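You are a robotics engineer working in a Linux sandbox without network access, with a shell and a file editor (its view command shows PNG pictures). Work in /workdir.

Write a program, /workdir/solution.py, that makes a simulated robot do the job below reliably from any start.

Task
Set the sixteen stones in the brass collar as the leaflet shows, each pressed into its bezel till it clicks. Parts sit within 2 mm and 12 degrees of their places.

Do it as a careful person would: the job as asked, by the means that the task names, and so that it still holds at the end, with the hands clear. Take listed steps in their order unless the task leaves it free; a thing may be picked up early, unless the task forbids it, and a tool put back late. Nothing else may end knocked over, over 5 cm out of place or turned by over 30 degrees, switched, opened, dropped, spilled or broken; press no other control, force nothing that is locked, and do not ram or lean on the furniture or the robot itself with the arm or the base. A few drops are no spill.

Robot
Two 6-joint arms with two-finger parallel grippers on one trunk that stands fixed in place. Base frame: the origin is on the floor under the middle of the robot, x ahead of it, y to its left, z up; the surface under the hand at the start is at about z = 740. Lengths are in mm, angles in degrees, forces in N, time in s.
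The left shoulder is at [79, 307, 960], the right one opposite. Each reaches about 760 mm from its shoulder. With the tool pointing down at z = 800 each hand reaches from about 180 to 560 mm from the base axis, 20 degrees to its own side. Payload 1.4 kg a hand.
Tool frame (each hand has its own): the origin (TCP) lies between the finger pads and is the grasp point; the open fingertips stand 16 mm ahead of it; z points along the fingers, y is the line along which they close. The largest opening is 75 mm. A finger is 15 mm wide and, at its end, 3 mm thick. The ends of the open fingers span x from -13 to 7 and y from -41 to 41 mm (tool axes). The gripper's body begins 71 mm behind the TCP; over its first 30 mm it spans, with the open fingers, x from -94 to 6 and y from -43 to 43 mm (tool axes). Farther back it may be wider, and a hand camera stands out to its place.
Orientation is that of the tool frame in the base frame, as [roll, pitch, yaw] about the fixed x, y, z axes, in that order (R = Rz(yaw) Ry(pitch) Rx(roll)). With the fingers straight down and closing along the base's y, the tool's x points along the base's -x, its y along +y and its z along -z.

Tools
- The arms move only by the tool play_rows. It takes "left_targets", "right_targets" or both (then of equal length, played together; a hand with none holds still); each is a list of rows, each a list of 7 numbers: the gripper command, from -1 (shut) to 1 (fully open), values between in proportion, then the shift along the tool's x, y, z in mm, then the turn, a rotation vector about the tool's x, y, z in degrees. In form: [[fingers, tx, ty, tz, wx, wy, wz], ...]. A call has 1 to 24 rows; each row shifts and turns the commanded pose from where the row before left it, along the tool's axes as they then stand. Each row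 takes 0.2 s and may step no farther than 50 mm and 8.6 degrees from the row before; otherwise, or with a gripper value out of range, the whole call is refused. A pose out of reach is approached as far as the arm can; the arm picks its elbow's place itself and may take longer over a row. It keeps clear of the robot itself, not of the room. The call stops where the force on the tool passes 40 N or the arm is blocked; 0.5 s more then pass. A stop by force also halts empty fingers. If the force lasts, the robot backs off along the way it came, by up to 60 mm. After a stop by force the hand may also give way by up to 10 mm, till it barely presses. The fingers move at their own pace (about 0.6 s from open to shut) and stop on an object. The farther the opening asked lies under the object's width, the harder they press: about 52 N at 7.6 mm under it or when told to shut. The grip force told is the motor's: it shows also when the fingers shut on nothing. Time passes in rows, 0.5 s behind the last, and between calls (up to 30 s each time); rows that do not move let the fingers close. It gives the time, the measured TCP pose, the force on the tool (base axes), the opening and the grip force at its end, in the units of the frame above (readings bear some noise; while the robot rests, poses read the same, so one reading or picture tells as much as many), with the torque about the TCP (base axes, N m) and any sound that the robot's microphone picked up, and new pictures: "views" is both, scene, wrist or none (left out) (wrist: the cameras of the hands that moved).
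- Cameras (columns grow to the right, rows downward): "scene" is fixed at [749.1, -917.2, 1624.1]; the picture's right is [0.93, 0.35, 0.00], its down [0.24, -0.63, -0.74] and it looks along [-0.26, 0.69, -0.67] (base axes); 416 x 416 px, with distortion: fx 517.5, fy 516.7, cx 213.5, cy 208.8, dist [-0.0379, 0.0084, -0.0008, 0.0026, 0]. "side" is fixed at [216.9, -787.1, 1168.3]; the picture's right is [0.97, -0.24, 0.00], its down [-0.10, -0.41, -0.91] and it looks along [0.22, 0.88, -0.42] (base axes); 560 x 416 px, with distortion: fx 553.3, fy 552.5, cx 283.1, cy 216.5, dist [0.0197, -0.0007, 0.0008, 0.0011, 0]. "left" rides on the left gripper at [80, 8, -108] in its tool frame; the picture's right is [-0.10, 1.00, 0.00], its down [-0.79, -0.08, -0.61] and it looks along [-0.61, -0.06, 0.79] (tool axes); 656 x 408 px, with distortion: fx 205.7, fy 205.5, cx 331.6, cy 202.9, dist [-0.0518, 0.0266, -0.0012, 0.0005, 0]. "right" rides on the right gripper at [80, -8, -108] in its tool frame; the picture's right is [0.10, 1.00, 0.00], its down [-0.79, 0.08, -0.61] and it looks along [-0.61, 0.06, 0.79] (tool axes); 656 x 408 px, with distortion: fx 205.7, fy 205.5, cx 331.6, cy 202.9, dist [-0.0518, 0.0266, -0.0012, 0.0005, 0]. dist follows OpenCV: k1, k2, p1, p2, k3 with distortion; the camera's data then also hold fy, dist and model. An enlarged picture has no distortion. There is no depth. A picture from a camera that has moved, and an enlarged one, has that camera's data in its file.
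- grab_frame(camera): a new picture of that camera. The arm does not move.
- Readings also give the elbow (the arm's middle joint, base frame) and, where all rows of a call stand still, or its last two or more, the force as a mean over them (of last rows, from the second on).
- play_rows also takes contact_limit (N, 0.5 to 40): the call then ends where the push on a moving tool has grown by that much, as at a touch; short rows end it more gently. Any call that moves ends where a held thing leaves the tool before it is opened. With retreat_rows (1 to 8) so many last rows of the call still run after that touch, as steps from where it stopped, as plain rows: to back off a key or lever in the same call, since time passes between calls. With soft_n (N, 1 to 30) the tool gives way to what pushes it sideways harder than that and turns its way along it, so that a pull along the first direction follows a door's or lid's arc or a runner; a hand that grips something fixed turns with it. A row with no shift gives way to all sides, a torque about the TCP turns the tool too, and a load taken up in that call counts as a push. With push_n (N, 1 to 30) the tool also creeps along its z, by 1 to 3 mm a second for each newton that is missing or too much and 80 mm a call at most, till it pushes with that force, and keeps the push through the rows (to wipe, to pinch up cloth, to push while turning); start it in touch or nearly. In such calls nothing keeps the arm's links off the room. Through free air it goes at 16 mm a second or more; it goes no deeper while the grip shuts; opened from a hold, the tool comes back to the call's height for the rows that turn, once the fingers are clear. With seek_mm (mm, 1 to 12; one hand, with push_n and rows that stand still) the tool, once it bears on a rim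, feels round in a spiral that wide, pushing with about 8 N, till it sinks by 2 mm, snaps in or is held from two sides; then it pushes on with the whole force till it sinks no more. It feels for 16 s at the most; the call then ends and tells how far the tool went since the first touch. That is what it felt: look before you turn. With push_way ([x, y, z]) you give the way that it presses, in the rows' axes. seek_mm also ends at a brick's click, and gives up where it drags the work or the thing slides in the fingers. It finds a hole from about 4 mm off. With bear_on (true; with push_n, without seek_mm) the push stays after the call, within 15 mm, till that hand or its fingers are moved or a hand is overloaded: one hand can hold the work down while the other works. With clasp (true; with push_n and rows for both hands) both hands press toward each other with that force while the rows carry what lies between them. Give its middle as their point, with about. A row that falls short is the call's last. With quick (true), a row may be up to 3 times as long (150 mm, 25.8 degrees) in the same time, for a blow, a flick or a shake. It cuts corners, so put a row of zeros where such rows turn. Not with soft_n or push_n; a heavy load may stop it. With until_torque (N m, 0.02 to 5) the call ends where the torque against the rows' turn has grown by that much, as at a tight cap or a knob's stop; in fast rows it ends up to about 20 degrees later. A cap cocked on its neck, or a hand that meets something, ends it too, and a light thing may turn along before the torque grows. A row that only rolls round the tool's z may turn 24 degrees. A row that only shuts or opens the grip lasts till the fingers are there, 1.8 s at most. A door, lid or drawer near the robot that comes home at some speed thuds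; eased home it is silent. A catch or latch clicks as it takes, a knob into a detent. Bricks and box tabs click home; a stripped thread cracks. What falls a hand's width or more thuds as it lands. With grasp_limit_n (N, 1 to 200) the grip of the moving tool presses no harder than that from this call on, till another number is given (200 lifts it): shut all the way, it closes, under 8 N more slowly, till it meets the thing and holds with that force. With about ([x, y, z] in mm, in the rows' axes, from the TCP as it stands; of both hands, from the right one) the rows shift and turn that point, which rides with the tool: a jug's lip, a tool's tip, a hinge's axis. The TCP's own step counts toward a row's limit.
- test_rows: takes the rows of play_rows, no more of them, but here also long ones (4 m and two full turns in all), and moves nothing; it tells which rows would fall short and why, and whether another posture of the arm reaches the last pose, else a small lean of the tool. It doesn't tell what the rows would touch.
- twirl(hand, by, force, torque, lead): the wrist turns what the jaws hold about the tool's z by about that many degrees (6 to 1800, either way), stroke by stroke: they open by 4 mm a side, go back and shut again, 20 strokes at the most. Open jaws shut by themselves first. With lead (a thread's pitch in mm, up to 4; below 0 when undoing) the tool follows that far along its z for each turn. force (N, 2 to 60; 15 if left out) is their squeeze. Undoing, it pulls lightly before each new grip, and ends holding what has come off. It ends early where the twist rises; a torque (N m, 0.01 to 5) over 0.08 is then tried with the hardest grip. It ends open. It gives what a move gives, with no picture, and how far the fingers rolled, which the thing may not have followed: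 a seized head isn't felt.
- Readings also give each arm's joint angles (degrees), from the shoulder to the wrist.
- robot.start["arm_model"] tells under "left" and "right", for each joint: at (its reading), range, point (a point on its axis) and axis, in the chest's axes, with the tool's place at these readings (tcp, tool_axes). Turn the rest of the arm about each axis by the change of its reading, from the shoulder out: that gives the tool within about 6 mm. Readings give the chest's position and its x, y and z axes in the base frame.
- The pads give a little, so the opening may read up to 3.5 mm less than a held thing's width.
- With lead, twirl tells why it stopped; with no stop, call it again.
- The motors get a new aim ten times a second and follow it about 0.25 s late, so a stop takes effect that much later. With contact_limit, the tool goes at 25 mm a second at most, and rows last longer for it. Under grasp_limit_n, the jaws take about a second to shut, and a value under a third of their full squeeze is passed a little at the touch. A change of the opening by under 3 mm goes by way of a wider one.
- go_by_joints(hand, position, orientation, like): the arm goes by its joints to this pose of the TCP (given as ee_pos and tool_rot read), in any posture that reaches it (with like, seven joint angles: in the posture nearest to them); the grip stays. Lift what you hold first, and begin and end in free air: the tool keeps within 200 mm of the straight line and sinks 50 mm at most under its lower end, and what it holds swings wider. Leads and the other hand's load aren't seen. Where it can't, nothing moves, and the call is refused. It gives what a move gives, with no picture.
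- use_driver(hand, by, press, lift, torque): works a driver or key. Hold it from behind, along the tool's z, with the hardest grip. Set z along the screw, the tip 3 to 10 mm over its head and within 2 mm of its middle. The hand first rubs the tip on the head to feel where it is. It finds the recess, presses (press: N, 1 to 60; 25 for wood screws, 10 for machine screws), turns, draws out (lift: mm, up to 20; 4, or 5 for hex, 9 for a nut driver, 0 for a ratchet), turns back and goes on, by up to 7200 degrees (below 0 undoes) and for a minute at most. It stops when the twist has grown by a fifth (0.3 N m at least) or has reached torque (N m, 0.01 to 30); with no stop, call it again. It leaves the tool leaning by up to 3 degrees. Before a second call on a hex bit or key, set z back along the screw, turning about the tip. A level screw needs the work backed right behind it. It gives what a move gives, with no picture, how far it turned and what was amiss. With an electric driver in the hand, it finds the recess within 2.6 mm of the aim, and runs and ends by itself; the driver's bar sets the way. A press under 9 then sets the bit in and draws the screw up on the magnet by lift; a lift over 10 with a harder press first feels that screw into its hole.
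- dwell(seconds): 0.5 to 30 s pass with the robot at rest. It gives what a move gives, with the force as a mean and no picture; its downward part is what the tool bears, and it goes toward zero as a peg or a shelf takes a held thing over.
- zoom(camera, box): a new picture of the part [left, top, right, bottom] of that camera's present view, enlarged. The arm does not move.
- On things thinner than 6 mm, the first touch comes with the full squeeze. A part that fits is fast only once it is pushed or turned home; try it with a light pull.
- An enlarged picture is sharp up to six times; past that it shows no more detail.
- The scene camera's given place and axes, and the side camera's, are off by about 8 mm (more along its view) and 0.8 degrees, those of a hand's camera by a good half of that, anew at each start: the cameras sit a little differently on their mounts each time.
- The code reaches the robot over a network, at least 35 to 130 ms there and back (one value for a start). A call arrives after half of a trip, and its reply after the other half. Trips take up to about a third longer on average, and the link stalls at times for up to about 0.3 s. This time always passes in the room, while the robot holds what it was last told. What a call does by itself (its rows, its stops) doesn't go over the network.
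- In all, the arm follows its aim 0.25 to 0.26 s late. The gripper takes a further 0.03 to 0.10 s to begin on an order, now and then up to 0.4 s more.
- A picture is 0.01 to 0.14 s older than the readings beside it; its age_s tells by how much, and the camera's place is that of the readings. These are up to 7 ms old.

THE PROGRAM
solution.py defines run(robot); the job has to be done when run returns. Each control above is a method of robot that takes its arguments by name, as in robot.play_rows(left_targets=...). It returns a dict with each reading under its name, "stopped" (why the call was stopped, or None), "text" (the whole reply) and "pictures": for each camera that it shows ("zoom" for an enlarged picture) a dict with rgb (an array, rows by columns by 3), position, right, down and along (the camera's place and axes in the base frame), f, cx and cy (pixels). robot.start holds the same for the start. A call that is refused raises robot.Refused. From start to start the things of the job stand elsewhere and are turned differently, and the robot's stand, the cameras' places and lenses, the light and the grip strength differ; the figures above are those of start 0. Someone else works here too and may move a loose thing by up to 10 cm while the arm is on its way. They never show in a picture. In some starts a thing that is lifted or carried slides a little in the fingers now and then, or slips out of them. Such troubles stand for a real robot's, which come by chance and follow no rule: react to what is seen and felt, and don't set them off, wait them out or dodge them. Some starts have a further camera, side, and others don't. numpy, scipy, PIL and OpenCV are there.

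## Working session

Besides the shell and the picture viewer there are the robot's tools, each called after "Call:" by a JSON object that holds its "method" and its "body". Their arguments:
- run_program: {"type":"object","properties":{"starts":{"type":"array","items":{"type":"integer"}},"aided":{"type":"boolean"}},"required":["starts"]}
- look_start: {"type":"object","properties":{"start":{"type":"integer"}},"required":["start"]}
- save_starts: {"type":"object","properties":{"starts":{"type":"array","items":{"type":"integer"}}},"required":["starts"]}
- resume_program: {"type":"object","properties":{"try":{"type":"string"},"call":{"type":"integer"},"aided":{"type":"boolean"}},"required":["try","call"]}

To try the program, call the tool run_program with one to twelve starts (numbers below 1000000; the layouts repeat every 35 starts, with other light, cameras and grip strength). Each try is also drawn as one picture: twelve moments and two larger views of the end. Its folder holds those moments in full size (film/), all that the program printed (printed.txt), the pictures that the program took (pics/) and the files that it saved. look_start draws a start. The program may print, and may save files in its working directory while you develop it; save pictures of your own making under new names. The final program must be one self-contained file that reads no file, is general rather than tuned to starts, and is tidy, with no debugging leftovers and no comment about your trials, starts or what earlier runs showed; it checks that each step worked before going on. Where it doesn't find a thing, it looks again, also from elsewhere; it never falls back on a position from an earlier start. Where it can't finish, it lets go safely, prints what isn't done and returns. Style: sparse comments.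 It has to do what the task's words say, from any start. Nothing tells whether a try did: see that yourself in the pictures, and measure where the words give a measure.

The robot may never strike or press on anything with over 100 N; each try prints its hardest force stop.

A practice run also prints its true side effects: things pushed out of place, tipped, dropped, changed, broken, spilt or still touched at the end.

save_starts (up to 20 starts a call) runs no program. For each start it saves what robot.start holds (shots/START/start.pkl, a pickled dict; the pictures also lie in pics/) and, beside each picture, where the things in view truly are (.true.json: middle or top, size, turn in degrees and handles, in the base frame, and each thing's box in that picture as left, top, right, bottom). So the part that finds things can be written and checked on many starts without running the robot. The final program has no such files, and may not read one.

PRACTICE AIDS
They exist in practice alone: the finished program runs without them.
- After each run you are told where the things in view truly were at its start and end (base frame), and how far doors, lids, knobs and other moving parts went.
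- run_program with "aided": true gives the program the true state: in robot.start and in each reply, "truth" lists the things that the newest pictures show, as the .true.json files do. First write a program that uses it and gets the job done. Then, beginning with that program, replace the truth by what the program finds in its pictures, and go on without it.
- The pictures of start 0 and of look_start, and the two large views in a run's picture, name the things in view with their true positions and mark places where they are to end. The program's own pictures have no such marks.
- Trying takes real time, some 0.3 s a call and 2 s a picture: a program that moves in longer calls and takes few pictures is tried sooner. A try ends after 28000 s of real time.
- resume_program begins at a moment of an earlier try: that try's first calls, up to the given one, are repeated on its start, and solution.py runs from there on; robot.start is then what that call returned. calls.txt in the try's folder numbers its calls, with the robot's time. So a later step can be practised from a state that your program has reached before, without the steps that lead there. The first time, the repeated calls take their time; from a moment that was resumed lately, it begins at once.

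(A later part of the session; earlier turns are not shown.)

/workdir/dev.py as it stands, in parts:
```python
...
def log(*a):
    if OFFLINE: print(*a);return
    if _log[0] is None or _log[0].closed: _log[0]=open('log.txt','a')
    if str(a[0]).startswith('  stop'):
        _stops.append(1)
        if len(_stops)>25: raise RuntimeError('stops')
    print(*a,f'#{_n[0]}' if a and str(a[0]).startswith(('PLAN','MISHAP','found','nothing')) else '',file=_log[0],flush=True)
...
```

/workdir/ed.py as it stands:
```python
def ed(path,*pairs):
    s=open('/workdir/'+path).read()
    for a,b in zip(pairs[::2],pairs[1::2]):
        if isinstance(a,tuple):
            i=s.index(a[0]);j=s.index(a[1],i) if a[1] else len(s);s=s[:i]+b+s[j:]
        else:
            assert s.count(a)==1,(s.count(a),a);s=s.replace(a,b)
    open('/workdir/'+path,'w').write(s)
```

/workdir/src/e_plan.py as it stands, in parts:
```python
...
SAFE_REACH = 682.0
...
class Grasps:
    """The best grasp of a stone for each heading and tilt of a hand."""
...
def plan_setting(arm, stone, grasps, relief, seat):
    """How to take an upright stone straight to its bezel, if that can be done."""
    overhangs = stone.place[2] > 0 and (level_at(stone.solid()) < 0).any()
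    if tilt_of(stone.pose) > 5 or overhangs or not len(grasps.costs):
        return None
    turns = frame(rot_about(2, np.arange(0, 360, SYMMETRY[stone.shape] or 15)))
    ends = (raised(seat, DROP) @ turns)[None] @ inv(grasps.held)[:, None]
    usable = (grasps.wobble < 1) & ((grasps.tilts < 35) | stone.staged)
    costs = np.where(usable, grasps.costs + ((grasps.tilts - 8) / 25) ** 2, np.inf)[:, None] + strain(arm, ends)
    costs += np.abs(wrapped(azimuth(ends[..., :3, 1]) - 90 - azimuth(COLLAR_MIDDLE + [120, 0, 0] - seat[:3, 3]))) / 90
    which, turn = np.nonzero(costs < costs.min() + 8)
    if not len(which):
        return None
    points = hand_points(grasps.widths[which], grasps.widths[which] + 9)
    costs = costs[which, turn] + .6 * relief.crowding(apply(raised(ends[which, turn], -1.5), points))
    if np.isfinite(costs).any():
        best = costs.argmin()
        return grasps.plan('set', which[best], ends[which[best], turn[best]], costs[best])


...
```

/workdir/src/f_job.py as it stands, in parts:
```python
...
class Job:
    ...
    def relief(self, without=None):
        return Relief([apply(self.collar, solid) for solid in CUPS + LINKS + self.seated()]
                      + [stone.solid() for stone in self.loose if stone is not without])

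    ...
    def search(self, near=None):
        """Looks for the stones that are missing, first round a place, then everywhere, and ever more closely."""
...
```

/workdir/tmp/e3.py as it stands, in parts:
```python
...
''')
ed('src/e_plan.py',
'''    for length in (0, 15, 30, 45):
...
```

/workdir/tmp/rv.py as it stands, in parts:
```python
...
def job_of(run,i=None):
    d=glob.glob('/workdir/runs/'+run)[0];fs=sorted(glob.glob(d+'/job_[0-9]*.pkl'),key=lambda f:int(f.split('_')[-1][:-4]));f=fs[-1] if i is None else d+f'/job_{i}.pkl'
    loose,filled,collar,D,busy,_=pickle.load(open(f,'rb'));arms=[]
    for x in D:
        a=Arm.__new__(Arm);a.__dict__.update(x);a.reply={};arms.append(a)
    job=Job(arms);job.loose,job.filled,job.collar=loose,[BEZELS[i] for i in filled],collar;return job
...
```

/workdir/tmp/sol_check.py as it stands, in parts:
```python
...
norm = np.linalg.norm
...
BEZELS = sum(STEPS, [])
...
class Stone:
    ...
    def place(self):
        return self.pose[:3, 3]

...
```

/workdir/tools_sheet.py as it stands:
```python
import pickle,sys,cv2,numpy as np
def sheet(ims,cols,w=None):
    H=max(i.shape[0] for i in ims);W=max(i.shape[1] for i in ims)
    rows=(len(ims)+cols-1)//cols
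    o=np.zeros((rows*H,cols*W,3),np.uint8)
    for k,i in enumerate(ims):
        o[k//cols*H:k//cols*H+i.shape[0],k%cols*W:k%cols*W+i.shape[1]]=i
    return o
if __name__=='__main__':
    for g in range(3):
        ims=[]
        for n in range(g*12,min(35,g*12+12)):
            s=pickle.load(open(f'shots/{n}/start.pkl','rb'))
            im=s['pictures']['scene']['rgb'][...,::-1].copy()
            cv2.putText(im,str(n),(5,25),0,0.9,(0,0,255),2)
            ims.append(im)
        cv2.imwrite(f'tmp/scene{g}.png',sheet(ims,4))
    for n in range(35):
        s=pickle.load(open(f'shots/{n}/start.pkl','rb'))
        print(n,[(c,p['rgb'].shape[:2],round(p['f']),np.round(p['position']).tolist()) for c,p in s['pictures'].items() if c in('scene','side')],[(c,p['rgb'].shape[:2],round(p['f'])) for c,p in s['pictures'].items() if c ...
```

```bash
cd /workdir && ls runs/043_start102 runs/043_start102/film | head -40; cat runs/043_start102/printed.txt; sed -n 1,3p runs/043_start102/calls.txt | cut -c1-300; cat dev.py
```

```text
runs/043_start102:
calls.txt
film
film.png
pics
printed.txt
solution.py

runs/043_start102/film:
00_0s.png
01_52s.png
02_105s.png
03_212s.png
04_340s.png
05_531s.png
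06_768s.png
07_951s.png
08_1175s.png
09_1530s.png
10_1887s.png
11_2222s.png
Trying again with the teardrop teal stone: the fingers do not get round it.
Trying again with the teardrop teal stone: the fingers do not get round it.
Trying again with the teardrop teal stone: the fingers do not get round it.
Trying again with the teardrop teal stone: the fingers do not get round it.
Trying again with the teardrop teal stone: the fingers do not get round it.
Trying again with the teardrop teal stone: the fingers do not get round it.
Trying again with the teardrop teal stone: the fingers do not get round it.
Trying again with the teardrop teal stone: the fingers do not get round it.
Trying again with the small white stone: it lies otherwise.
All sixteen stones have clicked into their bezels.
1 3.8 s play_rows
2 6.6 s play_rows
3 6.6 s zoom
import sys,glob,os,pickle,time
import numpy as np
np.set_printoptions(suppress=True,precision=1,linewidth=220,legacy='1.25')
SPOIL=None;_log=[None];_stops=[];VERBOSE=False;TRUTH={};_n=[0];OFFLINE=os.getcwd().startswith('/workdir') and 'runs' not in os.getcwd() and os.environ.get('OFF')
def log(*a):
    if OFFLINE: print(*a);return
    if _log[0] is None or _log[0].closed: _log[0]=open('log.txt','a')
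    if str(a[0]).startswith('  stop'):
        _stops.append(1)
        if len(_stops)>25: raise RuntimeError('stops')
    print(*a,f'#{_n[0]}' if a and str(a[0]).startswith(('PLAN','MISHAP','found','nothing')) else '',file=_log[0],flush=True)
def hear(arm):
    h=[x for x in arm.reply['text'].split('\n') if x.startswith('heard')]
    if h: log('   ',*h)
def note(r):
    if r.get('truth'): TRUTH['last']=r['truth']
    if 'heard' in r['text']: log('    zoom',[x for x in r['text'].split('\n') if 'heard' in x])
def force(arm): return np.array(arm.reply[arm.side+'_contact_force'])
def draw(view,solids,edges=(),big=False):
    if OFFLINE: return
    im=np.ascontiguousarray(view.rgb[...,::-1]).copy()
    for X in solids: cv2.polylines(im,[np.round(cv2.convexHull(view.project(X).astype(np.float32))*8).astype(np.int32)],True,(0,255,0),1,cv2.LINE_AA,3)
    for q in edges: cv2.circle(im,np.round(q*8).astype(int),6,(255,0,255),-1,cv2.LINE_AA,3)
    _n[0]+=1;cv2.imwrite(f'd{_n[0]:04d}{"b" if big else ""}.jpg',im if big else im[34:-34,34:-34],[1,88])
def origin(arm):
    W=(arm.foot@inv(arm.world))[:3,3];return np.array([round((W[0]-586)/50)*50+586,round((W[1]-6)/50)*50+6,752])
def report(tag,stone,arm,*more):
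    T=[t for t in TRUTH.get('last',[]) if 'stone' in t['name']];o=()
    if T:
        t=min(T,key=lambda t:norm(np.array(t['centre'])-origin(arm)-stone.place));d=stone.place-(np.array(t['centre'])-origin(arm))
        ok=t['name'].split()[0]==stone.shape and t['name'].split()[-2]==stone.colour and abs(t['tilt']-tilt_of(stone.pose))<12
        o=('| d',d,'yaw',round(wrapped(azimuth(stone.pose[:3,0])-t['yaw']+90,SYMMETRY[stone.shape] or 1e-6),1),'' if ok else f"WRONG {t['name']} {t['tilt']}")
    log(tag,stone.shape,stone.colour,stone.place.round(),'t%d'%tilt_of(stone.pose),*more,*o)
_plans=[0]
def describe(plan):
    _plans[0]+=1
    g=plan.stone.pose@inv(plan.held);f=lambda H:(round(azimuth(H[:3,1])-90),round(-np.degrees(np.arcsin(H[2,0]))))
    return f"{plan.stone.place.round()} {f(g)}->{f(plan.end)} held {plan.held[:3,3]} gap {plan.gap:.0f} cost {plan.cost:.1f} tilt {tilt_of(plan.stone.pose):.0f}->{tilt_of(plan.end@plan.held):.0f}"
def peek(job,arm,stone,seat):
    v=arm.look(stone.place,90);draw(v.closeup(stone.place,44),[]);report('  lies',stone,arm,[t['tilt'] for t in TRUTH.get('last',[]) if norm(np.array(t['centre'])-origin(arm)-stone.place)<12])
def keep(tag,view,stone,pose,arm):
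    T=[t for t in TRUTH.get('last',[]) if 'stone' in t['name']]
    t=min(T,key=lambda t:norm(np.array(t['centre'])-origin(arm)-pose[:3,3])) if T else None
    d=dict(view.__dict__);d['rgb']=cv2.imencode('.jpg',view.rgb,[1,97,cv2.IMWRITE_JPEG_SAMPLING_FACTOR,cv2.IMWRITE_JPEG_SAMPLING_FACTOR_444])[1];d['hidden']=cv2.imencode('.png',view.hidden)[1]
    with open('keep.pkl','ab') as f: pickle.dump((tag,_n[0],d,stone.colour,stone.shape,pose,t,origin(arm),arm.side),f)
def kept(run):
    f=open(glob.glob(f'/workdir/runs/{run}keep.pkl' if run[-1]=='/' else f'/workdir/runs/{run}*/keep.pkl')[0],'rb')
    while f.peek(1):
        tag,n,d,colour,shape,pose,t,o,side=pickle.load(f);v=View.__new__(View);v.__dict__.update(d);v.rgb=cv2.imdecode(d['rgb'],1);v.hidden=cv2.imdecode(d['hidden'],0)
        yield tag,n,v,Stone(colour,shape,pose),pose,t,o,side
def save(job,name):
    pickle.dump((job.loose,[BEZELS.index(b) for b in job.filled],job.collar,[{k:v for k,v in a.__dict__.items() if k not in('robot','reply')} for a in job.arms],job.busy and job.arms.index(job.busy),_n[0]),open(name,'wb'))
def load_arms(robot,D):
    arms=[]
    for d in D:
        a=Arm.__new__(Arm);a.clicks=0;a.drift=np.zeros(3);a.__dict__.update(d);a.robot=robot;a.take_reading(robot.start);arms.append(a)
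    return arms
def restore(robot,path):
    loose,filled,collar,D,busy,_n[0]=pickle.load(open(path,'rb'));job=Job(load_arms(robot,D))
    job.loose,job.filled,job.collar,job.busy=loose,[BEZELS[i] for i in filled],collar,None if busy is None else job.arms[busy];return job
def calibrated_arms(robot):
    arms=[Arm(robot,side,frame(position=[630,0,752])) for side in ('left','right')];calibrate(arms);return arms
for _f in sorted(glob.glob('/workdir/src/*.py')): exec(compile(open(_f).read(),_f,'exec'))
```

View /workdir/runs/043_start102/film.png

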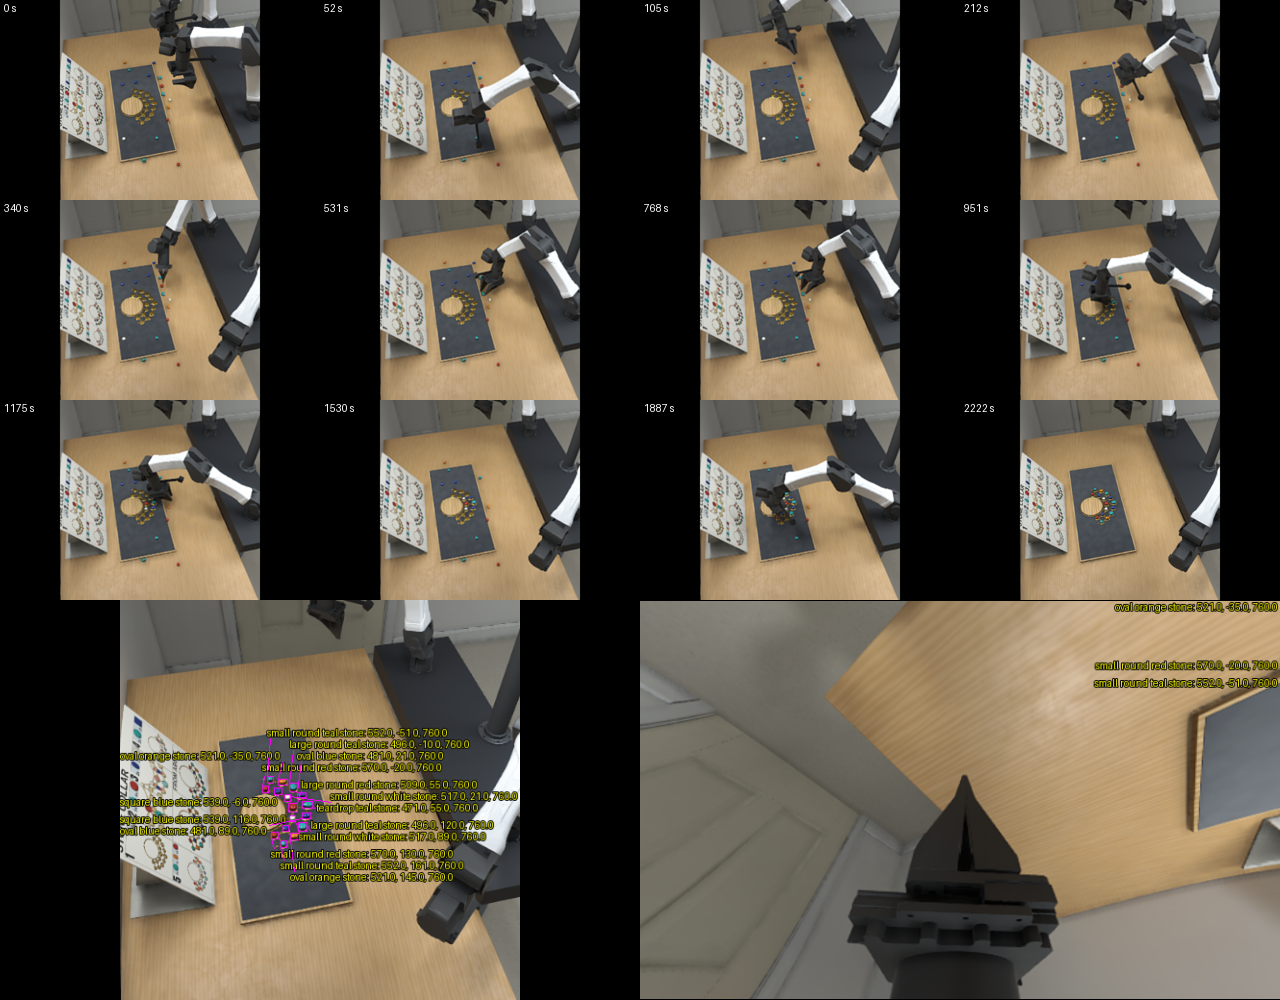

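```bash
cd /workdir && ./mk.sh fresh 1
```

```text
(no output)
```

Call:
{"method": "run_program", "body": {"starts": [102,114,137,67], "aided": true}}

```text
start 102: the program ran to its end; ended at 1149 s after 661 calls; force stops 0; side effects: none; picture: runs/044_start102/film.png
truly, at the start (base frame, mm): small round red stone middle [425.0, 175.0, 758.0], turned -42.0 degrees; square blue stone middle [614.0, -106.0, 758.0], turned -5.0 degrees; small round white stone middle [384.0, 49.0, 747.0], turned -105.0 degrees; large round red stone middle [402.0, -57.0, 746.0], turned 120.0 degrees; small round white stone middle [649.0, 236.0, 758.0], turned 46.0 degrees; square blue stone middle [541.0, -105.0, 758.0], turned -171.0 degrees; small round red stone middle [429.0, 408.0, 746.0], turned 36.0 degrees; small round teal stone middle [497.0, 264.0, 758.0], turned 27.0 degrees; oval orange stone middle [401.0, 89.0, 746.0], turned -174.0 degrees; large round teal stone middle [401.0, -120.0, 746.0], turned -157.0 degrees; oval blue stone middle [411.0, -245.0, 746.0], turned 102.0 degrees; teardrop teal stone middle [409.0, 1.0, 746.0], turned 27.0 degrees; oval blue stone middle [461.0, -141.0, 758.0], turned 118.0 degrees; large round teal stone middle [576.0, 359.0, 750.0], turned 2.0 degrees; oval orange stone middle [580.0, -285.0, 746.0], turned 131.0 degrees; small round teal stone middle [563.0, -203.0, 758.0], turned -106.0 degrees
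truly, at the end (base frame, mm): small round red stone middle [426.0, 174.0, 758.0], turned -42.0 degrees; square blue stone middle [616.0, -106.0, 758.0], turned -5.0 degrees; small round white stone middle [384.0, 49.0, 747.0], turned -105.0 degrees; large round red stone middle [402.0, -57.0, 746.0], turned 120.0 degrees; small round white stone middle [650.0, 236.0, 758.0], turned 46.0 degrees; square blue stone middle [543.0, -105.0, 758.0], turned -170.0 degrees; small round red stone middle [429.0, 408.0, 746.0], turned 36.0 degrees; small round teal stone middle [498.0, 264.0, 758.0], turned 27.0 degrees; oval orange stone middle [401.0, 89.0, 746.0], turned -174.0 degrees; large round teal stone middle [401.0, -120.0, 746.0], turned -157.0 degrees; oval blue stone middle [411.0, -245.0, 746.0], turned 102.0 degrees; teardrop teal stone middle [471.0, 55.0, 760.0], turned -88.0 degrees; oval blue stone middle [463.0, -141.0, 758.0], turned 119.0 degrees; large round teal stone middle [576.0, 359.0, 750.0], turned 2.0 degrees; oval orange stone middle [580.0, -285.0, 746.0], turned 131.0 degrees; small round teal stone middle [565.0, -203.0, 758.0], turned -105.0 degrees
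Trying again with the teardrop teal stone: the fingers do not get round it.
Trying again with the teardrop teal stone: the fingers do not get round it.
Trying again with the teardrop teal stone: the fingers do not get round it.
Trying again with the teardrop teal stone: the fingers do not get round it.
Trying again with the teardrop teal stone: the fingers do not get round it.
Trying again with the teardrop teal stone: the fingers do not get round it.
Trying again with the teardrop teal stone: the fingers do not get round it.
Trying again with the teardrop teal stone: the fingers do not get round it.
Trying again with the teardrop teal stone: the fingers do not get round it.
Trying again with the teardrop teal stone: the fingers do not get round it.
Trying again with the teardrop teal stone: the fingers do not get round it.

start 114: the program ran to its end; ended at 525 s after 281 calls; force stops 0; side effects: none; picture: runs/044_start114/film.png
truly, at the start (base frame, mm): small round red stone middle [455.0, -12.0, 746.0], turned 83.0 degrees; square blue stone middle [573.0, -209.0, 758.0], turned -117.0 degrees; small round white stone middle [589.0, 138.0, 758.0], turned -113.0 degrees; large round red stone middle [510.0, -371.0, 746.0], turned 123.0 degrees; small round white stone middle [423.0, -33.0, 746.0], turned -103.0 degrees; square blue stone middle [714.0, -229.0, 758.0], turned 107.0 degrees; small round red stone middle [545.0, 252.0, 747.0], turned -180.0 degrees; small round teal stone middle [462.0, -139.0, 746.0], turned 6.0 degrees; oval orange stone middle [512.0, -156.0, 747.0], turned 101.0 degrees; large round teal stone middle [432.0, -206.0, 746.0], turned -51.0 degrees; oval blue stone middle [629.0, -255.0, 758.0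], turned 39.0 degrees; teardrop teal stone middle [700.0, 254.0, 749.0], turned 105.0 degrees; oval blue stone middle [755.0, -192.0, 758.0], turned -129.0 degrees; large round teal stone middle [761.0, 105.0, 758.0], turned -62.0 degrees; oval orange stone middle [558.0, -395.0, 746.0], turned 125.0 degrees; small round teal stone middle [563.0, -333.0, 758.0], turned 180.0 degrees
truly, at the end (base frame, mm): small round red stone middle [455.0, -12.0, 746.0], turned 83.0 degrees; square blue stone middle [573.0, -209.0, 758.0], turned -117.0 degrees; small round white stone middle [589.0, 138.0, 758.0], turned -113.0 degrees; large round red stone middle [510.0, -371.0, 746.0], turned 123.0 degrees; small round white stone middle [423.0, -33.0, 746.0], turned -103.0 degrees; square blue stone middle [714.0, -229.0, 758.0], turned 107.0 degrees; small round red stone middle [545.0, 252.0, 747.0], turned -180.0 degrees; small round teal stone middle [462.0, -139.0, 746.0], turned 6.0 degrees; oval orange stone middle [512.0, -156.0, 747.0], turned 101.0 degrees; large round teal stone middle [432.0, -206.0, 746.0], turned -51.0 degrees; oval blue stone middle [629.0, -255.0, 758.0], turned 39.0 degrees; teardrop teal stone middle [570.0, -45.0, 760.0], turned -91.0 degrees; oval blue stone middle [755.0, -192.0, 758.0], turned -129.0 degrees; large round teal stone middle [761.0, 105.0, 758.0], turned -62.0 degrees; oval orange stone middle [558.0, -395.0, 746.0], turned 125.0 degrees; small round teal stone middle [563.0, -333.0, 758.0], turned 180.0 degrees

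start 137: the program ran to its end; ended at 668 s after 377 calls; force stops 0; side effects: none; picture: runs/044_start137/film.png
truly, at the start (base frame, mm): small round red stone middle [425.0, 175.0, 758.0], turned -42.0 degrees; square blue stone middle [614.0, -106.0, 758.0], turned -5.0 degrees; small round white stone middle [384.0, 49.0, 747.0], turned -105.0 degrees; large round red stone middle [402.0, -57.0, 746.0], turned 120.0 degrees; small round white stone middle [649.0, 236.0, 758.0], turned 46.0 degrees; square blue stone middle [541.0, -105.0, 758.0], turned -171.0 degrees; small round red stone middle [429.0, 408.0, 746.0], turned 36.0 degrees; small round teal stone middle [497.0, 264.0, 758.0], turned 27.0 degrees; oval orange stone middle [401.0, 89.0, 746.0], turned -174.0 degrees; large round teal stone middle [401.0, -120.0, 746.0], turned -157.0 degrees; oval blue stone middle [411.0, -245.0, 746.0], turned 102.0 degrees; teardrop teal stone middle [409.0, 1.0, 746.0], turned 27.0 degrees; oval blue stone middle [461.0, -141.0, 758.0], turned 118.0 degrees; large round teal stone middle [576.0, 359.0, 750.0], turned 2.0 degrees; oval orange stone middle [580.0, -285.0, 746.0], turned 131.0 degrees; small round teal stone middle [563.0, -203.0, 758.0], turned -106.0 degrees
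truly, at the end (base frame, mm): small round red stone middle [425.0, 175.0, 758.0], turned -42.0 degrees; square blue stone middle [615.0, -106.0, 758.0], turned -5.0 degrees; small round white stone middle [384.0, 49.0, 747.0], turned -105.0 degrees; large round red stone middle [402.0, -57.0, 746.0], turned 120.0 degrees; small round white stone middle [649.0, 236.0, 758.0], turned 46.0 degrees; square blue stone middle [542.0, -105.0, 758.0], turned -171.0 degrees; small round red stone middle [429.0, 408.0, 746.0], turned 36.0 degrees; small round teal stone middle [497.0, 264.0, 758.0], turned 27.0 degrees; oval orange stone middle [401.0, 89.0, 746.0], turned -174.0 degrees; large round teal stone middle [401.0, -120.0, 746.0], turned -157.0 degrees; oval blue stone middle [411.0, -245.0, 746.0], turned 102.0 degrees; teardrop teal stone middle [470.0, 55.0, 760.0], turned -91.0 degrees; oval blue stone middle [462.0, -141.0, 758.0], turned 118.0 degrees; large round teal stone middle [576.0, 359.0, 750.0], turned 2.0 degrees; oval orange stone middle [580.0, -285.0, 746.0], turned 131.0 degrees; small round teal stone middle [564.0, -203.0, 758.0], turned -106.0 degrees
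Trying again with the teardrop teal stone: the fingers do not get round it.
Trying again with the teardrop teal stone: the fingers do not get round it.
Trying again with the teardrop teal stone: the fingers do not get round it.
Trying again with the teardrop teal stone: the fingers do not get round it.

start 67: the program ran to its end; ended at 458 s after 247 calls; force stops 0; side effects: none; picture: runs/044_start67/film.png
truly, at the start (base frame, mm): small round red stone middle [425.0, 175.0, 758.0], turned -42.0 degrees; square blue stone middle [614.0, -106.0, 758.0], turned -5.0 degrees; small round white stone middle [384.0, 49.0, 747.0], turned -105.0 degrees; large round red stone middle [402.0, -57.0, 746.0], turned 120.0 degrees; small round white stone middle [649.0, 236.0, 758.0], turned 46.0 degrees; square blue stone middle [541.0, -105.0, 758.0], turned -171.0 degrees; small round red stone middle [429.0, 408.0, 746.0], turned 36.0 degrees; small round teal stone middle [497.0, 264.0, 758.0], turned 26.0 degrees; oval orange stone middle [401.0, 89.0, 746.0], turned -174.0 degrees; large round teal stone middle [401.0, -120.0, 746.0], turned -157.0 degrees; oval blue stone middle [411.0, -245.0, 746.0], turned 102.0 degrees; teardrop teal stone middle [409.0, 0.0, 746.0], turned 27.0 degrees; oval blue stone middle [461.0, -141.0, 758.0], turned 118.0 degrees; large round teal stone middle [576.0, 359.0, 750.0], turned 2.0 degrees; oval orange stone middle [580.0, -285.0, 746.0], turned 131.0 degrees; small round teal stone middle [563.0, -203.0, 758.0], turned -106.0 degrees
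truly, at the end (base frame, mm): small round red stone middle [425.0, 175.0, 758.0], turned -42.0 degrees; square blue stone middle [614.0, -106.0, 758.0], turned -5.0 degrees; small round white stone middle [384.0, 49.0, 747.0], turned -105.0 degrees; large round red stone middle [402.0, -57.0, 746.0], turned 120.0 degrees; small round white stone middle [649.0, 236.0, 758.0], turned 46.0 degrees; square blue stone middle [541.0, -105.0, 758.0], turned -171.0 degrees; small round red stone middle [429.0, 408.0, 746.0], turned 36.0 degrees; small round teal stone middle [497.0, 264.0, 758.0], turned 26.0 degrees; oval orange stone middle [401.0, 89.0, 746.0], turned -174.0 degrees; large round teal stone middle [401.0, -120.0, 746.0], turned -157.0 degrees; oval blue stone middle [411.0, -245.0, 746.0], turned 102.0 degrees; teardrop teal stone middle [470.0, 55.0, 760.0], turned -91.0 degrees; oval blue stone middle [461.0, -141.0, 758.0], turned 118.0 degrees; large round teal stone middle [576.0, 359.0, 750.0], turned 2.0 degrees; oval orange stone middle [580.0, -285.0, 746.0], turned 131.0 degrees; small round teal stone middle [563.0, -203.0, 758.0], turned -106.0 degrees
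```

```bash
cd /workdir && for s in 102 137 67; do echo == $s; sed -n '/^SAVE 0/,$p' runs/044_start$s/log.txt | grep -v "over \[\|err \[" | cut -c1-190 | head -90; done; grep "^errors" runs/044_start102/log.txt
```

```text
== 102
SAVE 0 372.2 
PLAN teardrop teal stone at 0 degrees left set [-179.  -53.   -6.] (-153, -18)->(90, -18) held [-3.1  0.  -3.4] gap 35 cost 11.0 tilt 0->0 t 372.2 #36
  touch [-1.  -0.9  7. ] [-1.7 -3.   8.2] 
  touch [ 0.2 -0.6  6.7] [-2.7  3.1  8.7] 
  touch [-0.1  0.5  6.9] [-3.9  1.7 10. ] 
MISHAP the fingers do not get round it #37
found teardrop teal [-179.  -55.   -4.] t0 3 0.51 | d [-2.4  0.4  1.5] yaw -179.6  #40
PLAN teardrop teal stone at 0 degrees left set [-179.  -55.   -6.] (-153, -18)->(-270, -18) held [-3.1  0.  -3.4] gap 35 cost 13.5 tilt 0->0 t 439.6 #40
  touch [-0.8 -0.9  8.2] [-3.7  1.1  6.9] 
  touch [-0.3 -1.2  8.1] [-2.8  1.5  6.4] 
  touch [-0.9  0.2  8.2] [-4.2  2.4  8.4] 
MISHAP the fingers do not get round it #41
found teardrop teal [-179.  -54.   -4.] t0 3 0.49 | d [-2.4  0.7  1.6] yaw -179.7  #44
PLAN teardrop teal stone at 0 degrees left set [-179.  -54.   -6.] (-153, -18)->(90, -18) held [-3.1  0.  -3.4] gap 35 cost 16.0 tilt 0->0 t 507.9 #44
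   steer left [-1.2  0.4 -0. ] 
  touch [-1.1  1.   8.3] [-5.1  3.   8.3] 
  touch [-0.9  0.8  8.7] [-3.8  2.   8. ] 
  touch [-0.7 -1.3  8.3] [-3.7  4.   6.6] 
MISHAP the fingers do not get round it #45
found teardrop teal [-179.  -54.   -4.] t0 3 0.53 | d [-2.3  0.5  1.6] yaw -179.5  #48
PLAN teardrop teal stone at 0 degrees left set [-179.  -54.   -6.] (-153, -18)->(-270, -18) held [-3.1  0.  -3.4] gap 35 cost 18.5 tilt 0->0 t 572.6 #48
   steer left [-0.   1.3  0. ] 
  touch [-0.1  0.6  6.5] [-6.4  5.7 10.1] 
  touch [-0.  -0.8  6.8] [-4.   0.2  9.1] 
  touch [ 0.4 -0.2  7.3] [-3.2  0.3  7.2] 
MISHAP the fingers do not get round it #49
found teardrop teal [-179.  -54.   -4.] t0 3 0.5 | d [-2.4  0.6  1.7] yaw -179.6  #52
PLAN teardrop teal stone at 0 degrees left set [-179.  -54.   -6.] (-153, -18)->(-270, -18) held [-3.1  0.  -3.4] gap 35 cost 21.0 tilt 0->0 t 632.7 #52
  touch [-0.4 -1.3  6.8] [-3.2  0.8  7.7] 
   steer left [-1.2  0.3  0. ] 
  touch [-0.2  0.8  7. ] [-3.7  1.1  9. ] 
   steer left [-0.1 -1.3  0. ] 
  touch [-0.2 -1.1  6.8] [-3.3  1.   9.5] 
MISHAP the fingers do not get round it #53
found teardrop teal [-179.  -54.   -4.] t0 3 0.5 | d [-2.5  0.6  1.6] yaw -179.5  #56
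PLAN teardrop teal stone at 0 degrees left set [-179.  -54.   -6.] (-153, -18)->(90, -18) held [-3.1  0.  -3.4] gap 35 cost 23.5 tilt 0->0 t 702.7 #56
  touch [-0.1 -0.3  7.1] [-3.3  1.8  8.6] 
  touch [-0.4  0.6  7.8] [-3.4  2.1  4.9] 
   steer left [-0.8 -1.1  0. ] 
  touch [-1.2 -0.6  7.9] [-3.9  1.4  5.7] 
MISHAP the fingers do not get round it #57
found teardrop teal [-179.  -54.   -4.] t0 3 0.47 | d [-2.3  0.6  1.5] yaw -179.6  #60
PLAN teardrop teal stone at 0 degrees left set [-179.  -54.   -6.] (-153, -18)->(90, -18) held [-3.1  0.  -3.4] gap 35 cost 26.0 tilt 0->0 t 767.0 #60
  touch [-0.1 -0.8  6.8] [-1.9 -2.2  8.1] 
  touch [ 0.  -0.4  6.8] [-6.3  5.6  8.7] 
  touch [-0.4 -0.4  6.6] [-7.7  4.8 10.7] 
MISHAP the fingers do not get round it #61
found teardrop teal [-179.  -54.   -5.] t0 3 0.55 | d [-2.4  0.6  1.4] yaw -179.7  #64
PLAN teardrop teal stone at 0 degrees left set [-179.  -54.   -6.] (-153, -18)->(-270, -18) held [-3.1  0.  -3.4] gap 35 cost 28.5 tilt 0->0 t 834.4 #64
  touch [ 0.2 -0.   6.5] [-1.6  1.4  7.7] 
  touch [ 0.2 -1.2  5.9] [-2.4  1.   9.1] 
  touch [0.1 0.9 6.5] [-4.6  3.7  6.6] 
MISHAP the fingers do not get round it #65
found teardrop teal [-179.  -54.   -5.] t0 3 0.49 | d [-2.2  0.7  1.5] yaw -179.5  #68
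PLAN teardrop teal stone at 0 degrees left set [-179.  -54.   -6.] (-153, -18)->(90, -18) held [-3.1  0.  -3.4] gap 35 cost 31.0 tilt 0->0 t 897.7 #68
   steer left [-1.3 -0.3 -0. ] 
  touch [-1.2  0.4  8.2] [-2.6  1.2  6. ] 
  touch [-0.3  0.2  8. ] [-4.2  4.1  7.3] 
  touch [-0.7 -0.2  7.9] [-4.2  3.5  7.7] 
MISHAP the fingers do not get round it #69
found teardrop teal [-179.  -54.   -4.] t0 3 0.46 | d [-2.4  0.6  1.6] yaw -179.6  #72
PLAN teardrop teal stone at 0 degrees left set [-179.  -54.   -6.] (-153, -18)->(90, -18) held [-3.1  0.  -3.4] gap 35 cost 33.5 tilt 0->0 t 959.4 #72
  touch [-1.1  0.2  6.8] [-1.9  0.7  7. ] 
  touch [-0.5 -1.8  6.6] [-4.9  4.7  9. ] 
  touch [-0.2  0.3  6.8] [-3.3  1.7  7.8] 
MISHAP the fingers do not get round it #73
found teardrop teal [-179.  -55.   -5.] t0 3 0.52 | d [-2.3  0.5  1.5] yaw -179.6  #76
PLAN teardrop teal stone at 0 degrees left set [-179.  -55.   -6.] (-153, -18)->(90, -18) held [-3.1  0.  -3.4] gap 35 cost 36.0 tilt 0->0 t 1018.9 #76
  touch [-0.9 -0.5  9.2] [-3.1  0.6  6.7] 
   steer left [-1.1  0.5  0. ] 
  touch [-0.4  0.7  9. ] [-4.3  3.6  8.6] 
  touch [-0.2  0.7  9. ] [-4.4  2.4  7.9] 
MISHAP the fingers do not get round it #77
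found teardrop teal [-180.  -55.   -4.] t0 3 0.57 | d [-2.8  0.5  1.7] yaw -179.3  #80
PLAN teardrop teal stone at 0 degrees left set [-180.  -55.   -6.] (28, 12)->(-90, 12) held [-11.   -0.   -3.8] gap 35 cost 8.5 tilt 0->0 t 1082.0 #80
   steer left [ 1.  -1.2  1.8] 
  touch [-0.1 -0.6  1.7] [-3.5  1.5  4.7] 
  shut 25.5 27.0 moved [-0.3 -0.2 -0.3] -1.8 under 1.2 ray -0.7 [6.8 4.9] 
  drop teardrop teal [-115.    0.   15.] t0 | d [0.5 3.4 2.6] yaw 179.2  
  lies teardrop teal [-115.   -0.    8.] t0 [0] | d [ 0.4  0.9 -0.7] yaw 178.1  
    heard: snap 
  press [-1.5 -0.5 -0. ] [-2.2  0.8  8.6] 
DONE 1148.5 
== 137
SAVE 0 343.8 
PLAN teardrop teal stone at 0 degrees left set [-180.  -54.   -6.] (26, 12)->(-90, 12) held [-11.   -0.   -3.8] gap 35 cost 7.0 tilt 0->0 t 343.8 #33
  touch [1.2 0.4 4. ] [-3.6  3.3  6.1] 
  touch [1.2 0.  7.8] [-5.   4.4  6.1] 
   steer left [-0.8  1.   0. ] 
  touch [ 0.8 -1.   7.9] [-1.1  0.3  6.3] 
MISHAP the fingers do not get round it #34
found teardrop teal [-179.  -53.   -4.] t0 3 0.35 | d [-2.2  1.6  2.2] yaw -179.7  #37
PLAN teardrop teal stone at 0 degrees left set [-179.  -53.   -6.] (-153, -18)->(90, -18) held [-3.1  0.  -3.4] gap 35 cost 11.0 tilt 0->0 t 402.6 #37
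   steer left [-0.4 -1.2  0. ] 
  touch [-1.  -1.   8.2] [-3.6  1.8  7.3] 
  touch [0.8 0.1 7.1] [-3.2 -0.4  9.8] 
   steer left [1.3 0.5 0. ] 
   steer left [-0.  -1.5 -0. ] 
  touch [-0.6 -1.3  8.1] [-3.8  2.9  8.4] 
MISHAP the fingers do not get round it #38
found teardrop teal [-180.  -54.   -4.] t0 3 0.4 | d [-2.7  0.7  1.9] yaw -179.7  #41
PLAN teardrop teal stone at 0 degrees left set [-180.  -54.   -6.] (27, 12)->(-90, 12) held [-11.   -0.   -3.8] gap 35 cost 11.0 tilt 0->0 t 472.4 #41
  touch [-0.5  0.6  7.7] [ 1.6 -0.8  8.2] 
  touch [-0.1 -0.5  8.2] [-1.5  1.9  6.7] 
   steer left [-0.9  0.9  0. ] 
   steer left [-0.8  1.   0. ] 
  touch [ 0.  -1.1  7.9] [-3.2  2.7  7. ] 
MISHAP the fingers do not get round it #42
found teardrop teal [-179.  -53.   -4.] t0 3 0.39 | d [-2.1  1.9  2.3] yaw -179.7  #45
PLAN teardrop teal stone at 0 degrees left set [-179.  -53.   -6.] (-153, -18)->(-270, -18) held [-3.1  0.  -3.4] gap 35 cost 13.5 tilt 0->0 t 527.3 #45
  touch [-0.6  0.6  8.8] [-4.3  1.9  9. ] 
  touch [-0.5  0.5  9.2] [-3.7  2.4  6.4] 
  touch [-0.6  1.1  8.8] [-4.2  3.2  6.8] 
MISHAP the fingers do not get round it #46
found teardrop teal [-180.  -54.   -4.] t0 3 0.49 | d [-3.1  0.8  2.3] yaw -179.1  #49
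PLAN teardrop teal stone at 0 degrees left set [-180.  -54.   -6.] (28, 12)->(-90, 12) held [-11.   -0.   -3.8] gap 35 cost 13.5 tilt 0->0 t 585.8 #49
   steer left [ 2.9 -1.9  1.8] 
  touch [-1.1  1.   2.1] [-4.   3.5  4.3] 
  shut 25.5 27.0 moved [-0.5 -0.1 -0.5] -3.6 under 2.1 ray -0.71 [6.3 5.5] 
   steer left [-0.1 -0.5  0. ] 
  drop teardrop teal [-116.    1.   16.] t0 | d [-0.3  3.8  3.5] yaw 177.1  
  lies teardrop teal [-116.    1.    9.] t0 [0] | d [-0.1  1.6  0.2] yaw -179.0  
    heard: snap 
  press [-0.6  0.9 -0.3] [ 1.5 -1.   8.6] 
DONE 667.6 
== 67
SAVE 0 341.4 
PLAN teardrop teal stone at 0 degrees left relay [-178.  -53.   -6.] (12, 12)->(-105, 12) held [-11.5  -0.   -3.7] gap 43 cost 5.2 tilt 0->0 t 341.4 #35
  touch [0.5 0.1 0.1] [-2.   0.6  3.6] 
  shut 24.5 26.7 moved [-1.1  0.2 -1. ] 7.2 under -0.1 ray -0.71 [6.3 5.4] 
found teardrop teal [-246. -175.   -4.] t0 2 0.41 | d [0.  0.8 2.2] yaw -179.5  #39
PLAN teardrop teal stone at 0 degrees left set [-246. -175.   -6.] (9, 2)->(0, 2) held [-14.2  -0.   -5.5] gap 35 cost 0.7 tilt 0->0 t 391.2 #39
  touch [-0.5  1.9  1.2] [-4.5  5.   2.8] 
  shut 17.7 19.1 moved [0.5 0.1 0.4] 0.0 under 1.1 ray -0.8 [5.2 5.8] 
   steer left [-0.4 -0.6  0. ] 
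  drop teardrop teal [-116.    2.   14.] t0 | d [-1.1  2.7  1.4] yaw -178.9  
  lies teardrop teal [-116.    1.    8.] t0 [0] | d [-0.   2.1 -1. ] yaw -179.0  
    heard: snap 
  press [-1.6  1.   0.9] [ 2.6 -0.9  8.3] 
DONE 458.0 
errors [-0.4  0.3 -0.   0.   1.1  0.8 -0.1  7.8 -1.4  3.9 -1.7 -2.4 -2.5  0.6  0.2  0.2] rms [1.4 1.1 1.2 0.2 0.2 0.1] tip [ 0.   1.2 -2.5] t 59.8 
errors [ -0.2   0.5   0.4   2.5   1.2  -1.3 -18.7   4.4   0.5   0.7   1.7   1.   -4.5   0.4   0.1   0. ] rms [1.5 1.  1.4 0.4 0.4 0.2] tip [-0.7  2.3 -2.3] t 129.3 
```

```bash
cd /workdir && cat > tmp/t44.py <<'E'
import glob,re,collections,numpy as np
rows=[]
for f in sorted(glob.glob('../runs/0[34][0-9]_*/log.txt')):
    if int(f[8:11])<35: continue
    L=open(f).read().split('\n')
    for i,l in enumerate(L):
        if l.startswith('PLAN'):
            m=re.search(r'(left|right) (\w+) \[(.*?)\] \((-?\d+), (-?\d+)\).*gap (\d+) cost ([\d.]+) tilt (\d+)',l)
            j=i+1;seg=[]
            while j<len(L) and not L[j].startswith(('PLAN','SAVE','DONE')): seg.append(L[j]); j+=1
            mis=[s for s in seg if s.startswith('MISHAP')]
            nt=sum(s.startswith('  touch') for s in seg)
            rows.append((m[2],float(m[7]),mis[0][7:].split(' #')[0] if mis else '',nt,f[8:19],l))
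for k in ('set','relay','rake'):
    for lo,hi in ((0,2),(2,4),(4,6),(6,8),(8,11),(11,15),(15,99)):
        r=[x for x in rows if x[0]==k and lo<=x[1]<hi]
        if r: print(k,lo,hi,len(r),'retouch',sum(x[3]>1 for x in r),dict(collections.Counter(x[2] for x in r if x[2])))
for r in rows:
    if 'fingers' in r[2] and '044' not in r[4]: print(r[4],r[2],r[5][5:])
E
cd tmp && python t44.py; ls; sed -n 1,40p rv.py
```

```text
O.pkl
a.png
b.png
ba.py
ba2.py
ba3.py
chk.py
cl.pkl
colfit.py
colfit2.py
ds.py
e1.py
e2.py
e3.py
far.py
hov.pkl
kin.py
kin2.py
leaf.png
matfit.py
mk.py
mkds.py
o1
o2
old_track.py
ortho.png
ortho.py
reg.py
rv.py
scene0.png
scene1.png
scene2.png
sol.py
sol_check.py
stat.py
stat2.py
stfit.py
t1.py
t10.py
t11.py
t12.py
t13.py
t14.py
t15.py
t16.py
t17.py
t2.py
t20.py
t21.py
t22.py
t23.py
t24.py
t25.py
t26.py
t3.py
t30.py
t31.py
t32.py
t33.py
t34.py
t35.py
t36.py
t37.py
t38.py
t39.py
t4.py
t40.py
t41.py
t44.py
t5.py
t6.py
t7.py
t8.py
t9.py
tips.py
v1003.png
import sys; sys.path.insert(0,'/workdir')
import os,json; os.environ['OFF']='1'
from dev import *
import dev
from tools_sheet import sheet
class R: pass
def job_of(run,i=None):
    d=glob.glob('/workdir/runs/'+run)[0];fs=sorted(glob.glob(d+'/job_[0-9]*.pkl'),key=lambda f:int(f.split('_')[-1][:-4]));f=fs[-1] if i is None else d+f'/job_{i}.pkl'
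    loose,filled,collar,D,busy,_=pickle.load(open(f,'rb'));arms=[]
    for x in D:
        a=Arm.__new__(Arm);a.__dict__.update(x);a.reply={};arms.append(a)
    job=Job(arms);job.loose,job.filled,job.collar=loose,[BEZELS[i] for i in filled],collar;return job
def view_at(run,t,arm,gap,k=0):
    d=glob.glob('/workdir/runs/'+run)[0]
    Z=[float(l.split()[1]) for l in open(d+'/calls.txt') if l.split()[-1]=='zoom']
    F=sorted(glob.glob(d+'/pics/*zoom.png'),key=lambda f:int(f.split('/')[-1].split('_')[0]));Z=Z[-len(F):]
    f=F[next(i for i,z in enumerate(Z) if z>t+.3)+k];pic=json.load(open(f[:-3]+'json'));pic['rgb']=cv2.imread(f)[...,::-1].copy()
    arm.enlarge=lambda *a:pic;arm.reply={arm.side+'_finger_gap':gap};return arm.look(np.zeros(3),100)
def show(view,solids=(),edges=(),text=''):
    im=np.ascontiguousarray(view.rgb[...,::-1]).copy();im[view.hidden>0]=im[view.hidden>0]//2+np.uint8([90,0,0])
    for X,c in zip(solids,[(0,255,0),(0,0,255)]): cv2.polylines(im,[np.round(cv2.convexHull(view.project(X).astype(np.float32))*8).astype(np.int32)],True,c,1,cv2.LINE_AA,3)
    for q in edges: cv2.circle(im,np.round(q*8).astype(int),6,(255,0,255),-1,cv2.LINE_AA,3)
    cv2.putText(im,text,(3,14),0,.45,(0,255,0),1);return imTraceback (most recent call last):
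  File "/workdir/tmp/t44.py", line 13, in <module>
    rows.append((m[2],float(m[7]),mis[0][7:].split(' #')[0] if mis else '',nt,f[8:19],l))
                 ~^^^
TypeError: 'NoneType' object is not subscriptable
```

```bash
cd /workdir/tmp && sed -i 's/^            j=i+1;seg=\[\]/            if not m: continue\n            j=i+1;seg=[]/' t44.py && python t44.py | cut -c1-220
```

```text
set 0 2 416 retouch 16 {'it lies otherwise': 8, 'the fingers do not get round it': 1, 'it has not clicked': 15}
set 2 4 224 retouch 10 {'it lies otherwise': 2, 'it has not clicked': 11, 'the fingers do not get round it': 1}
set 4 6 42 retouch 3 {}
set 6 8 5 retouch 1 {'it is not between the fingers': 1, 'the fingers do not get round it': 1}
set 8 11 5 retouch 2 {'the fingers do not get round it': 2}
set 11 15 7 retouch 5 {'the fingers do not get round it': 5}
set 15 99 9 retouch 9 {'the fingers do not get round it': 9}
relay 0 2 170 retouch 13 {'it lies otherwise': 2}
relay 2 4 73 retouch 10 {'the fingers do not get round it': 6, 'the collar comes along': 1, 'it is not between the fingers': 1, 'it lies otherwise': 1}
relay 4 6 34 retouch 4 {'the fingers do not get round it': 2, 'it is not between the fingers': 2, 'it lies otherwise': 1}
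relay 6 8 15 retouch 5 {'the fingers do not get round it': 2, 'the collar comes along': 1, 'it lies otherwise': 1, 'it is not between the fingers': 1}
relay 8 11 6 retouch 2 {'it is not between the fingers': 2}
relay 11 15 33 retouch 2 {'the fingers do not get round it': 1}
relay 15 99 8 retouch 0 {'it lies otherwise': 1}
rake 0 2 8 retouch 1 {}
rake 2 4 2 retouch 0 {}
035_start32 the fingers do not get round it teardrop teal stone at 0 degrees left set [-180.  -54.   -6.] (27, 12)->(-90, 12) held [-11.   -0.   -3.8] gap 35 cost 8.5 tilt 0->0 t 427.2 #36
035_start32 the fingers do not get round it teardrop teal stone at 0 degrees left set [-180.  -52.   -6.] (-153, -18)->(90, -18) held [-3.1  0.  -3.4] gap 35 cost 9.5 tilt 0->0 t 483.5 #40
035_start34 the fingers do not get round it large teal stone at -36 degrees right set [ -47. -239.    6.] (26, 30)->(30, 30) held [-4.7  0.  -4.2] gap 36 cost 1.8 tilt 0->0 t 721.5 #97
035_start9/ the fingers do not get round it teardrop teal stone at 0 degrees left relay [-27. 306.  -6.] (-63, 49)->(60, 43) held [-6.2  0.  -2. ] gap 35 cost 12.2 tilt 0->6 t 678.3 #77
035_start9/ the fingers do not get round it oval blue stone at -18 degrees right relay [ 59. -78.   6.] (18, 53)->(30, 53) held [-4.8  0.  -3.6] gap 32 cost 6.2 tilt 0->0 t 1064.4 #120
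035_start9/ it is not between the fingers oval blue stone at -18 degrees right relay [ 60. -80.   6.] (20, 53)->(30, 53) held [-4.8 -0.  -3.6] gap 32 cost 8.5 tilt 0->0 t 1125.5 #124
036_start9/ the fingers do not get round it square blue stone at -52 degrees right relay [  27. -183.    6.] (-29, 49)->(45, 49) held [-4.5  0.  -3.9] gap 35 cost 2.0 tilt 0->0 t 1594.1 #183
037_start54 it is not between the fingers oval blue stone at 18 degrees right set [  55. -227.    6.] (29, 30)->(-270, 30) held [-8.2  0.  -2.2] gap 38 cost 7.9 tilt 0->0 t 462.2 #49
037_start59 the fingers do not get round it oval blue stone at -18 degrees right relay [-306.   17.   -5.] (-75, -36)->(90, 53) held [-7.7 -0.  -5.6] gap 38 cost 5.1 tilt 91->2 t 637.6 #67
040_start30 the fingers do not get round it large teal stone at -36 degrees left relay [-183.  -79.   -2.] (0, 53)->(-105, -36) held [-7.1  0.  -7.2] gap 36 cost 3.1 tilt 91->2 t 879.3 #112
040_start44 the fingers do not get round it small red stone at 78 degrees left relay [-20.  78.  11.] (-30, 43)->(-30, 43) held [-2.4  0.  -2.6] gap 31 cost 5.5 tilt 0->0 t 1856.8 #209
040_start44 it is not between the fingers small teal stone at 72 degrees left relay [-36. 104.  11.] (-14, 43)->(-30, 43) held [-2.4  0.  -2.6] gap 31 cost 4.1 tilt 0->0 t 2624.3 #299
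040_start44 it is not between the fingers small teal stone at 72 degrees left relay [-36. 101.  11.] (0, 43)->(-45, 43) held [-2.4 -0.  -2.6] gap 31 cost 4.2 tilt 0->0 t 2923.1 #333
040_start74 the fingers do not get round it small white stone at -26 degrees left relay [-299.   80.   -4.] (86, -36)->(-45, 53) held [-10.6  -0.   -8.3] gap 31 cost 3.1 tilt 92->3 t 874.2 #99
040_start79 the fingers do not get round it oval blue stone at -18 degrees right relay [  27. -188.    6.] (-29, 49)->(45, 49) held [-4.5  0.  -3.9] gap 35 cost 2.0 tilt 0->0 t 694.7 #77
041_start38 it is not between the fingers small white stone at -26 degrees left relay [-89. -43.  11.] (-30, 22)->(-45, 22) held [-3.2  0.  -2.5] gap 31 cost 3.6 tilt 0->0 t 881.5 #98
041_start41 the fingers do not get round it small white stone at -26 degrees right relay [-257. -188.   -4.] (-77, -36)->(45, 53) held [-9.  -0.  -7.2] gap 31 cost 2.5 tilt 89->0 t 962.6 #107
041_start45 the fingers do not get round it square blue stone at -52 degrees right relay [-234. -163.   -4.] (-76, -28)->(90, 53) held [-9.3 -0.  -7.1] gap 31 cost 6.5 tilt 90->9 t 1412.6 #165
041_start45 it is not between the fingers small red stone at 78 degrees left relay [ 7. 67. 11.] (-90, 49)->(-45, 49) held [-2.6  0.  -2.3] gap 31 cost 9.2 tilt 0->0 t 1708.8 #202
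041_start47 it is not between the fingers square blue stone at -52 degrees right relay [-47. -58.  11.] (45, 49)->(45, 49) held [-2.6 -0.  -2.3] gap 35 cost 7.2 tilt 0->0 t 1470.8 #184
041_start49 the fingers do not get round it oval blue stone at -18 degrees right set [-164. -310.   -6.] (-9, 22)->(0, 22) held [-4.1  0.  -4.8] gap 22 cost 2.7 tilt 0->0 t 544.4 #58
041_start51 the fingers do not get round it small teal stone at 72 degrees left relay [-34. 106.  11.] (-60, 37)->(-30, 37) held [-2.1  0.  -2.8] gap 31 cost 3.9 tilt 0->0 t 1460.3 #183
```

```bash
cd /workdir && python - <<'E'
from ed import ed
ed('src/e_plan.py',
"    usable = (grasps.wobble < 1) & ((grasps.tilts < 35) | stone.staged)\n",
"    steepest, awkward = (90, 9) if stone.staged else (35, 3)\n    usable = (grasps.wobble < 1) & (grasps.tilts < steepest) & (grasps.costs < grasps.costs.min() + awkward)\n")
E
cat > tmp/t45.py <<'E'
from rv import *
import multiprocessing as mp
def one(r):
    job=job_of(r,0);out=[]
    for stone in job.loose:
        bz=[b for b in BEZELS if (b.colour,b.shape)==(stone.colour,stone.shape)]
        rel=job.relief(stone)
        for b in bz[:1]:
            res=[]
            for arm in job.arms:
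                if norm((stone.place - arm.world[:3, 3])[:2]) > SAFE_REACH: continue
                g=Grasps(arm,stone,rel)
                if not len(g.costs): continue
                new=plan_setting(arm,stone,g,rel,b.seat)
                class C(np.ndarray):
                    def min(s,*a,**k): return 99 if s.ndim==1 and not a and len(s)==len(g.tilts) and s.base is not None and flag[0] else np.asarray(s).min(*a,**k)
                flag=[1];c=g.costs;g.costs=c.view(C)
                old=plan_setting(arm,stone,g,rel,b.seat);g.costs=c
                res.append((old.cost if old else 99,new.cost if new else 99,c.min()))
            if res: out.append((r,stone.shape,stone.place.round(),*np.min(res,0).round(1)))
    return out
if __name__=='__main__':
    runs=[os.path.basename(os.path.dirname(f)) for p in ('035','037','041','044') for f in sorted(glob.glob(f'../runs/{p}_*/job_0.pkl'))]
    with mp.Pool(os.cpu_count()) as p: R=sum(p.map(one,runs),[])
    print(len(R),'direct before',sum(x[3]<99 for x in R),'after',sum(x[4]<99 for x in R))
    for x in R:
        if x[3]!=x[4] or 6<x[4]<99: print(*x)
E
cd tmp && nproc && time OMP_NUM_THREADS=1 python t45.py
```

```text
2
567 direct before 337 after 335
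035_start28 teardrop [ 30. 149.   6.] 6.4 99.0 1.1
035_start32 teardrop [-180.  -54.   -6.] 8.5 8.5 5.1
035_start33 oval [-305. -271.   -6.] 8.5 8.5 0.6
037_start54 oval [  55. -227.    6.] 8.0 99.0 2.4
041_start41 small [ 42. 304.  -6.] 8.6 8.6 5.4
044_start102 teardrop [-179.  -53.   -6.] 11.0 11.0 5.2
044_start137 teardrop [-180.  -54.   -6.] 7.0 7.0 4.6
real	1m19.334s
user	2m18.915s
sys	0m2.593s
```

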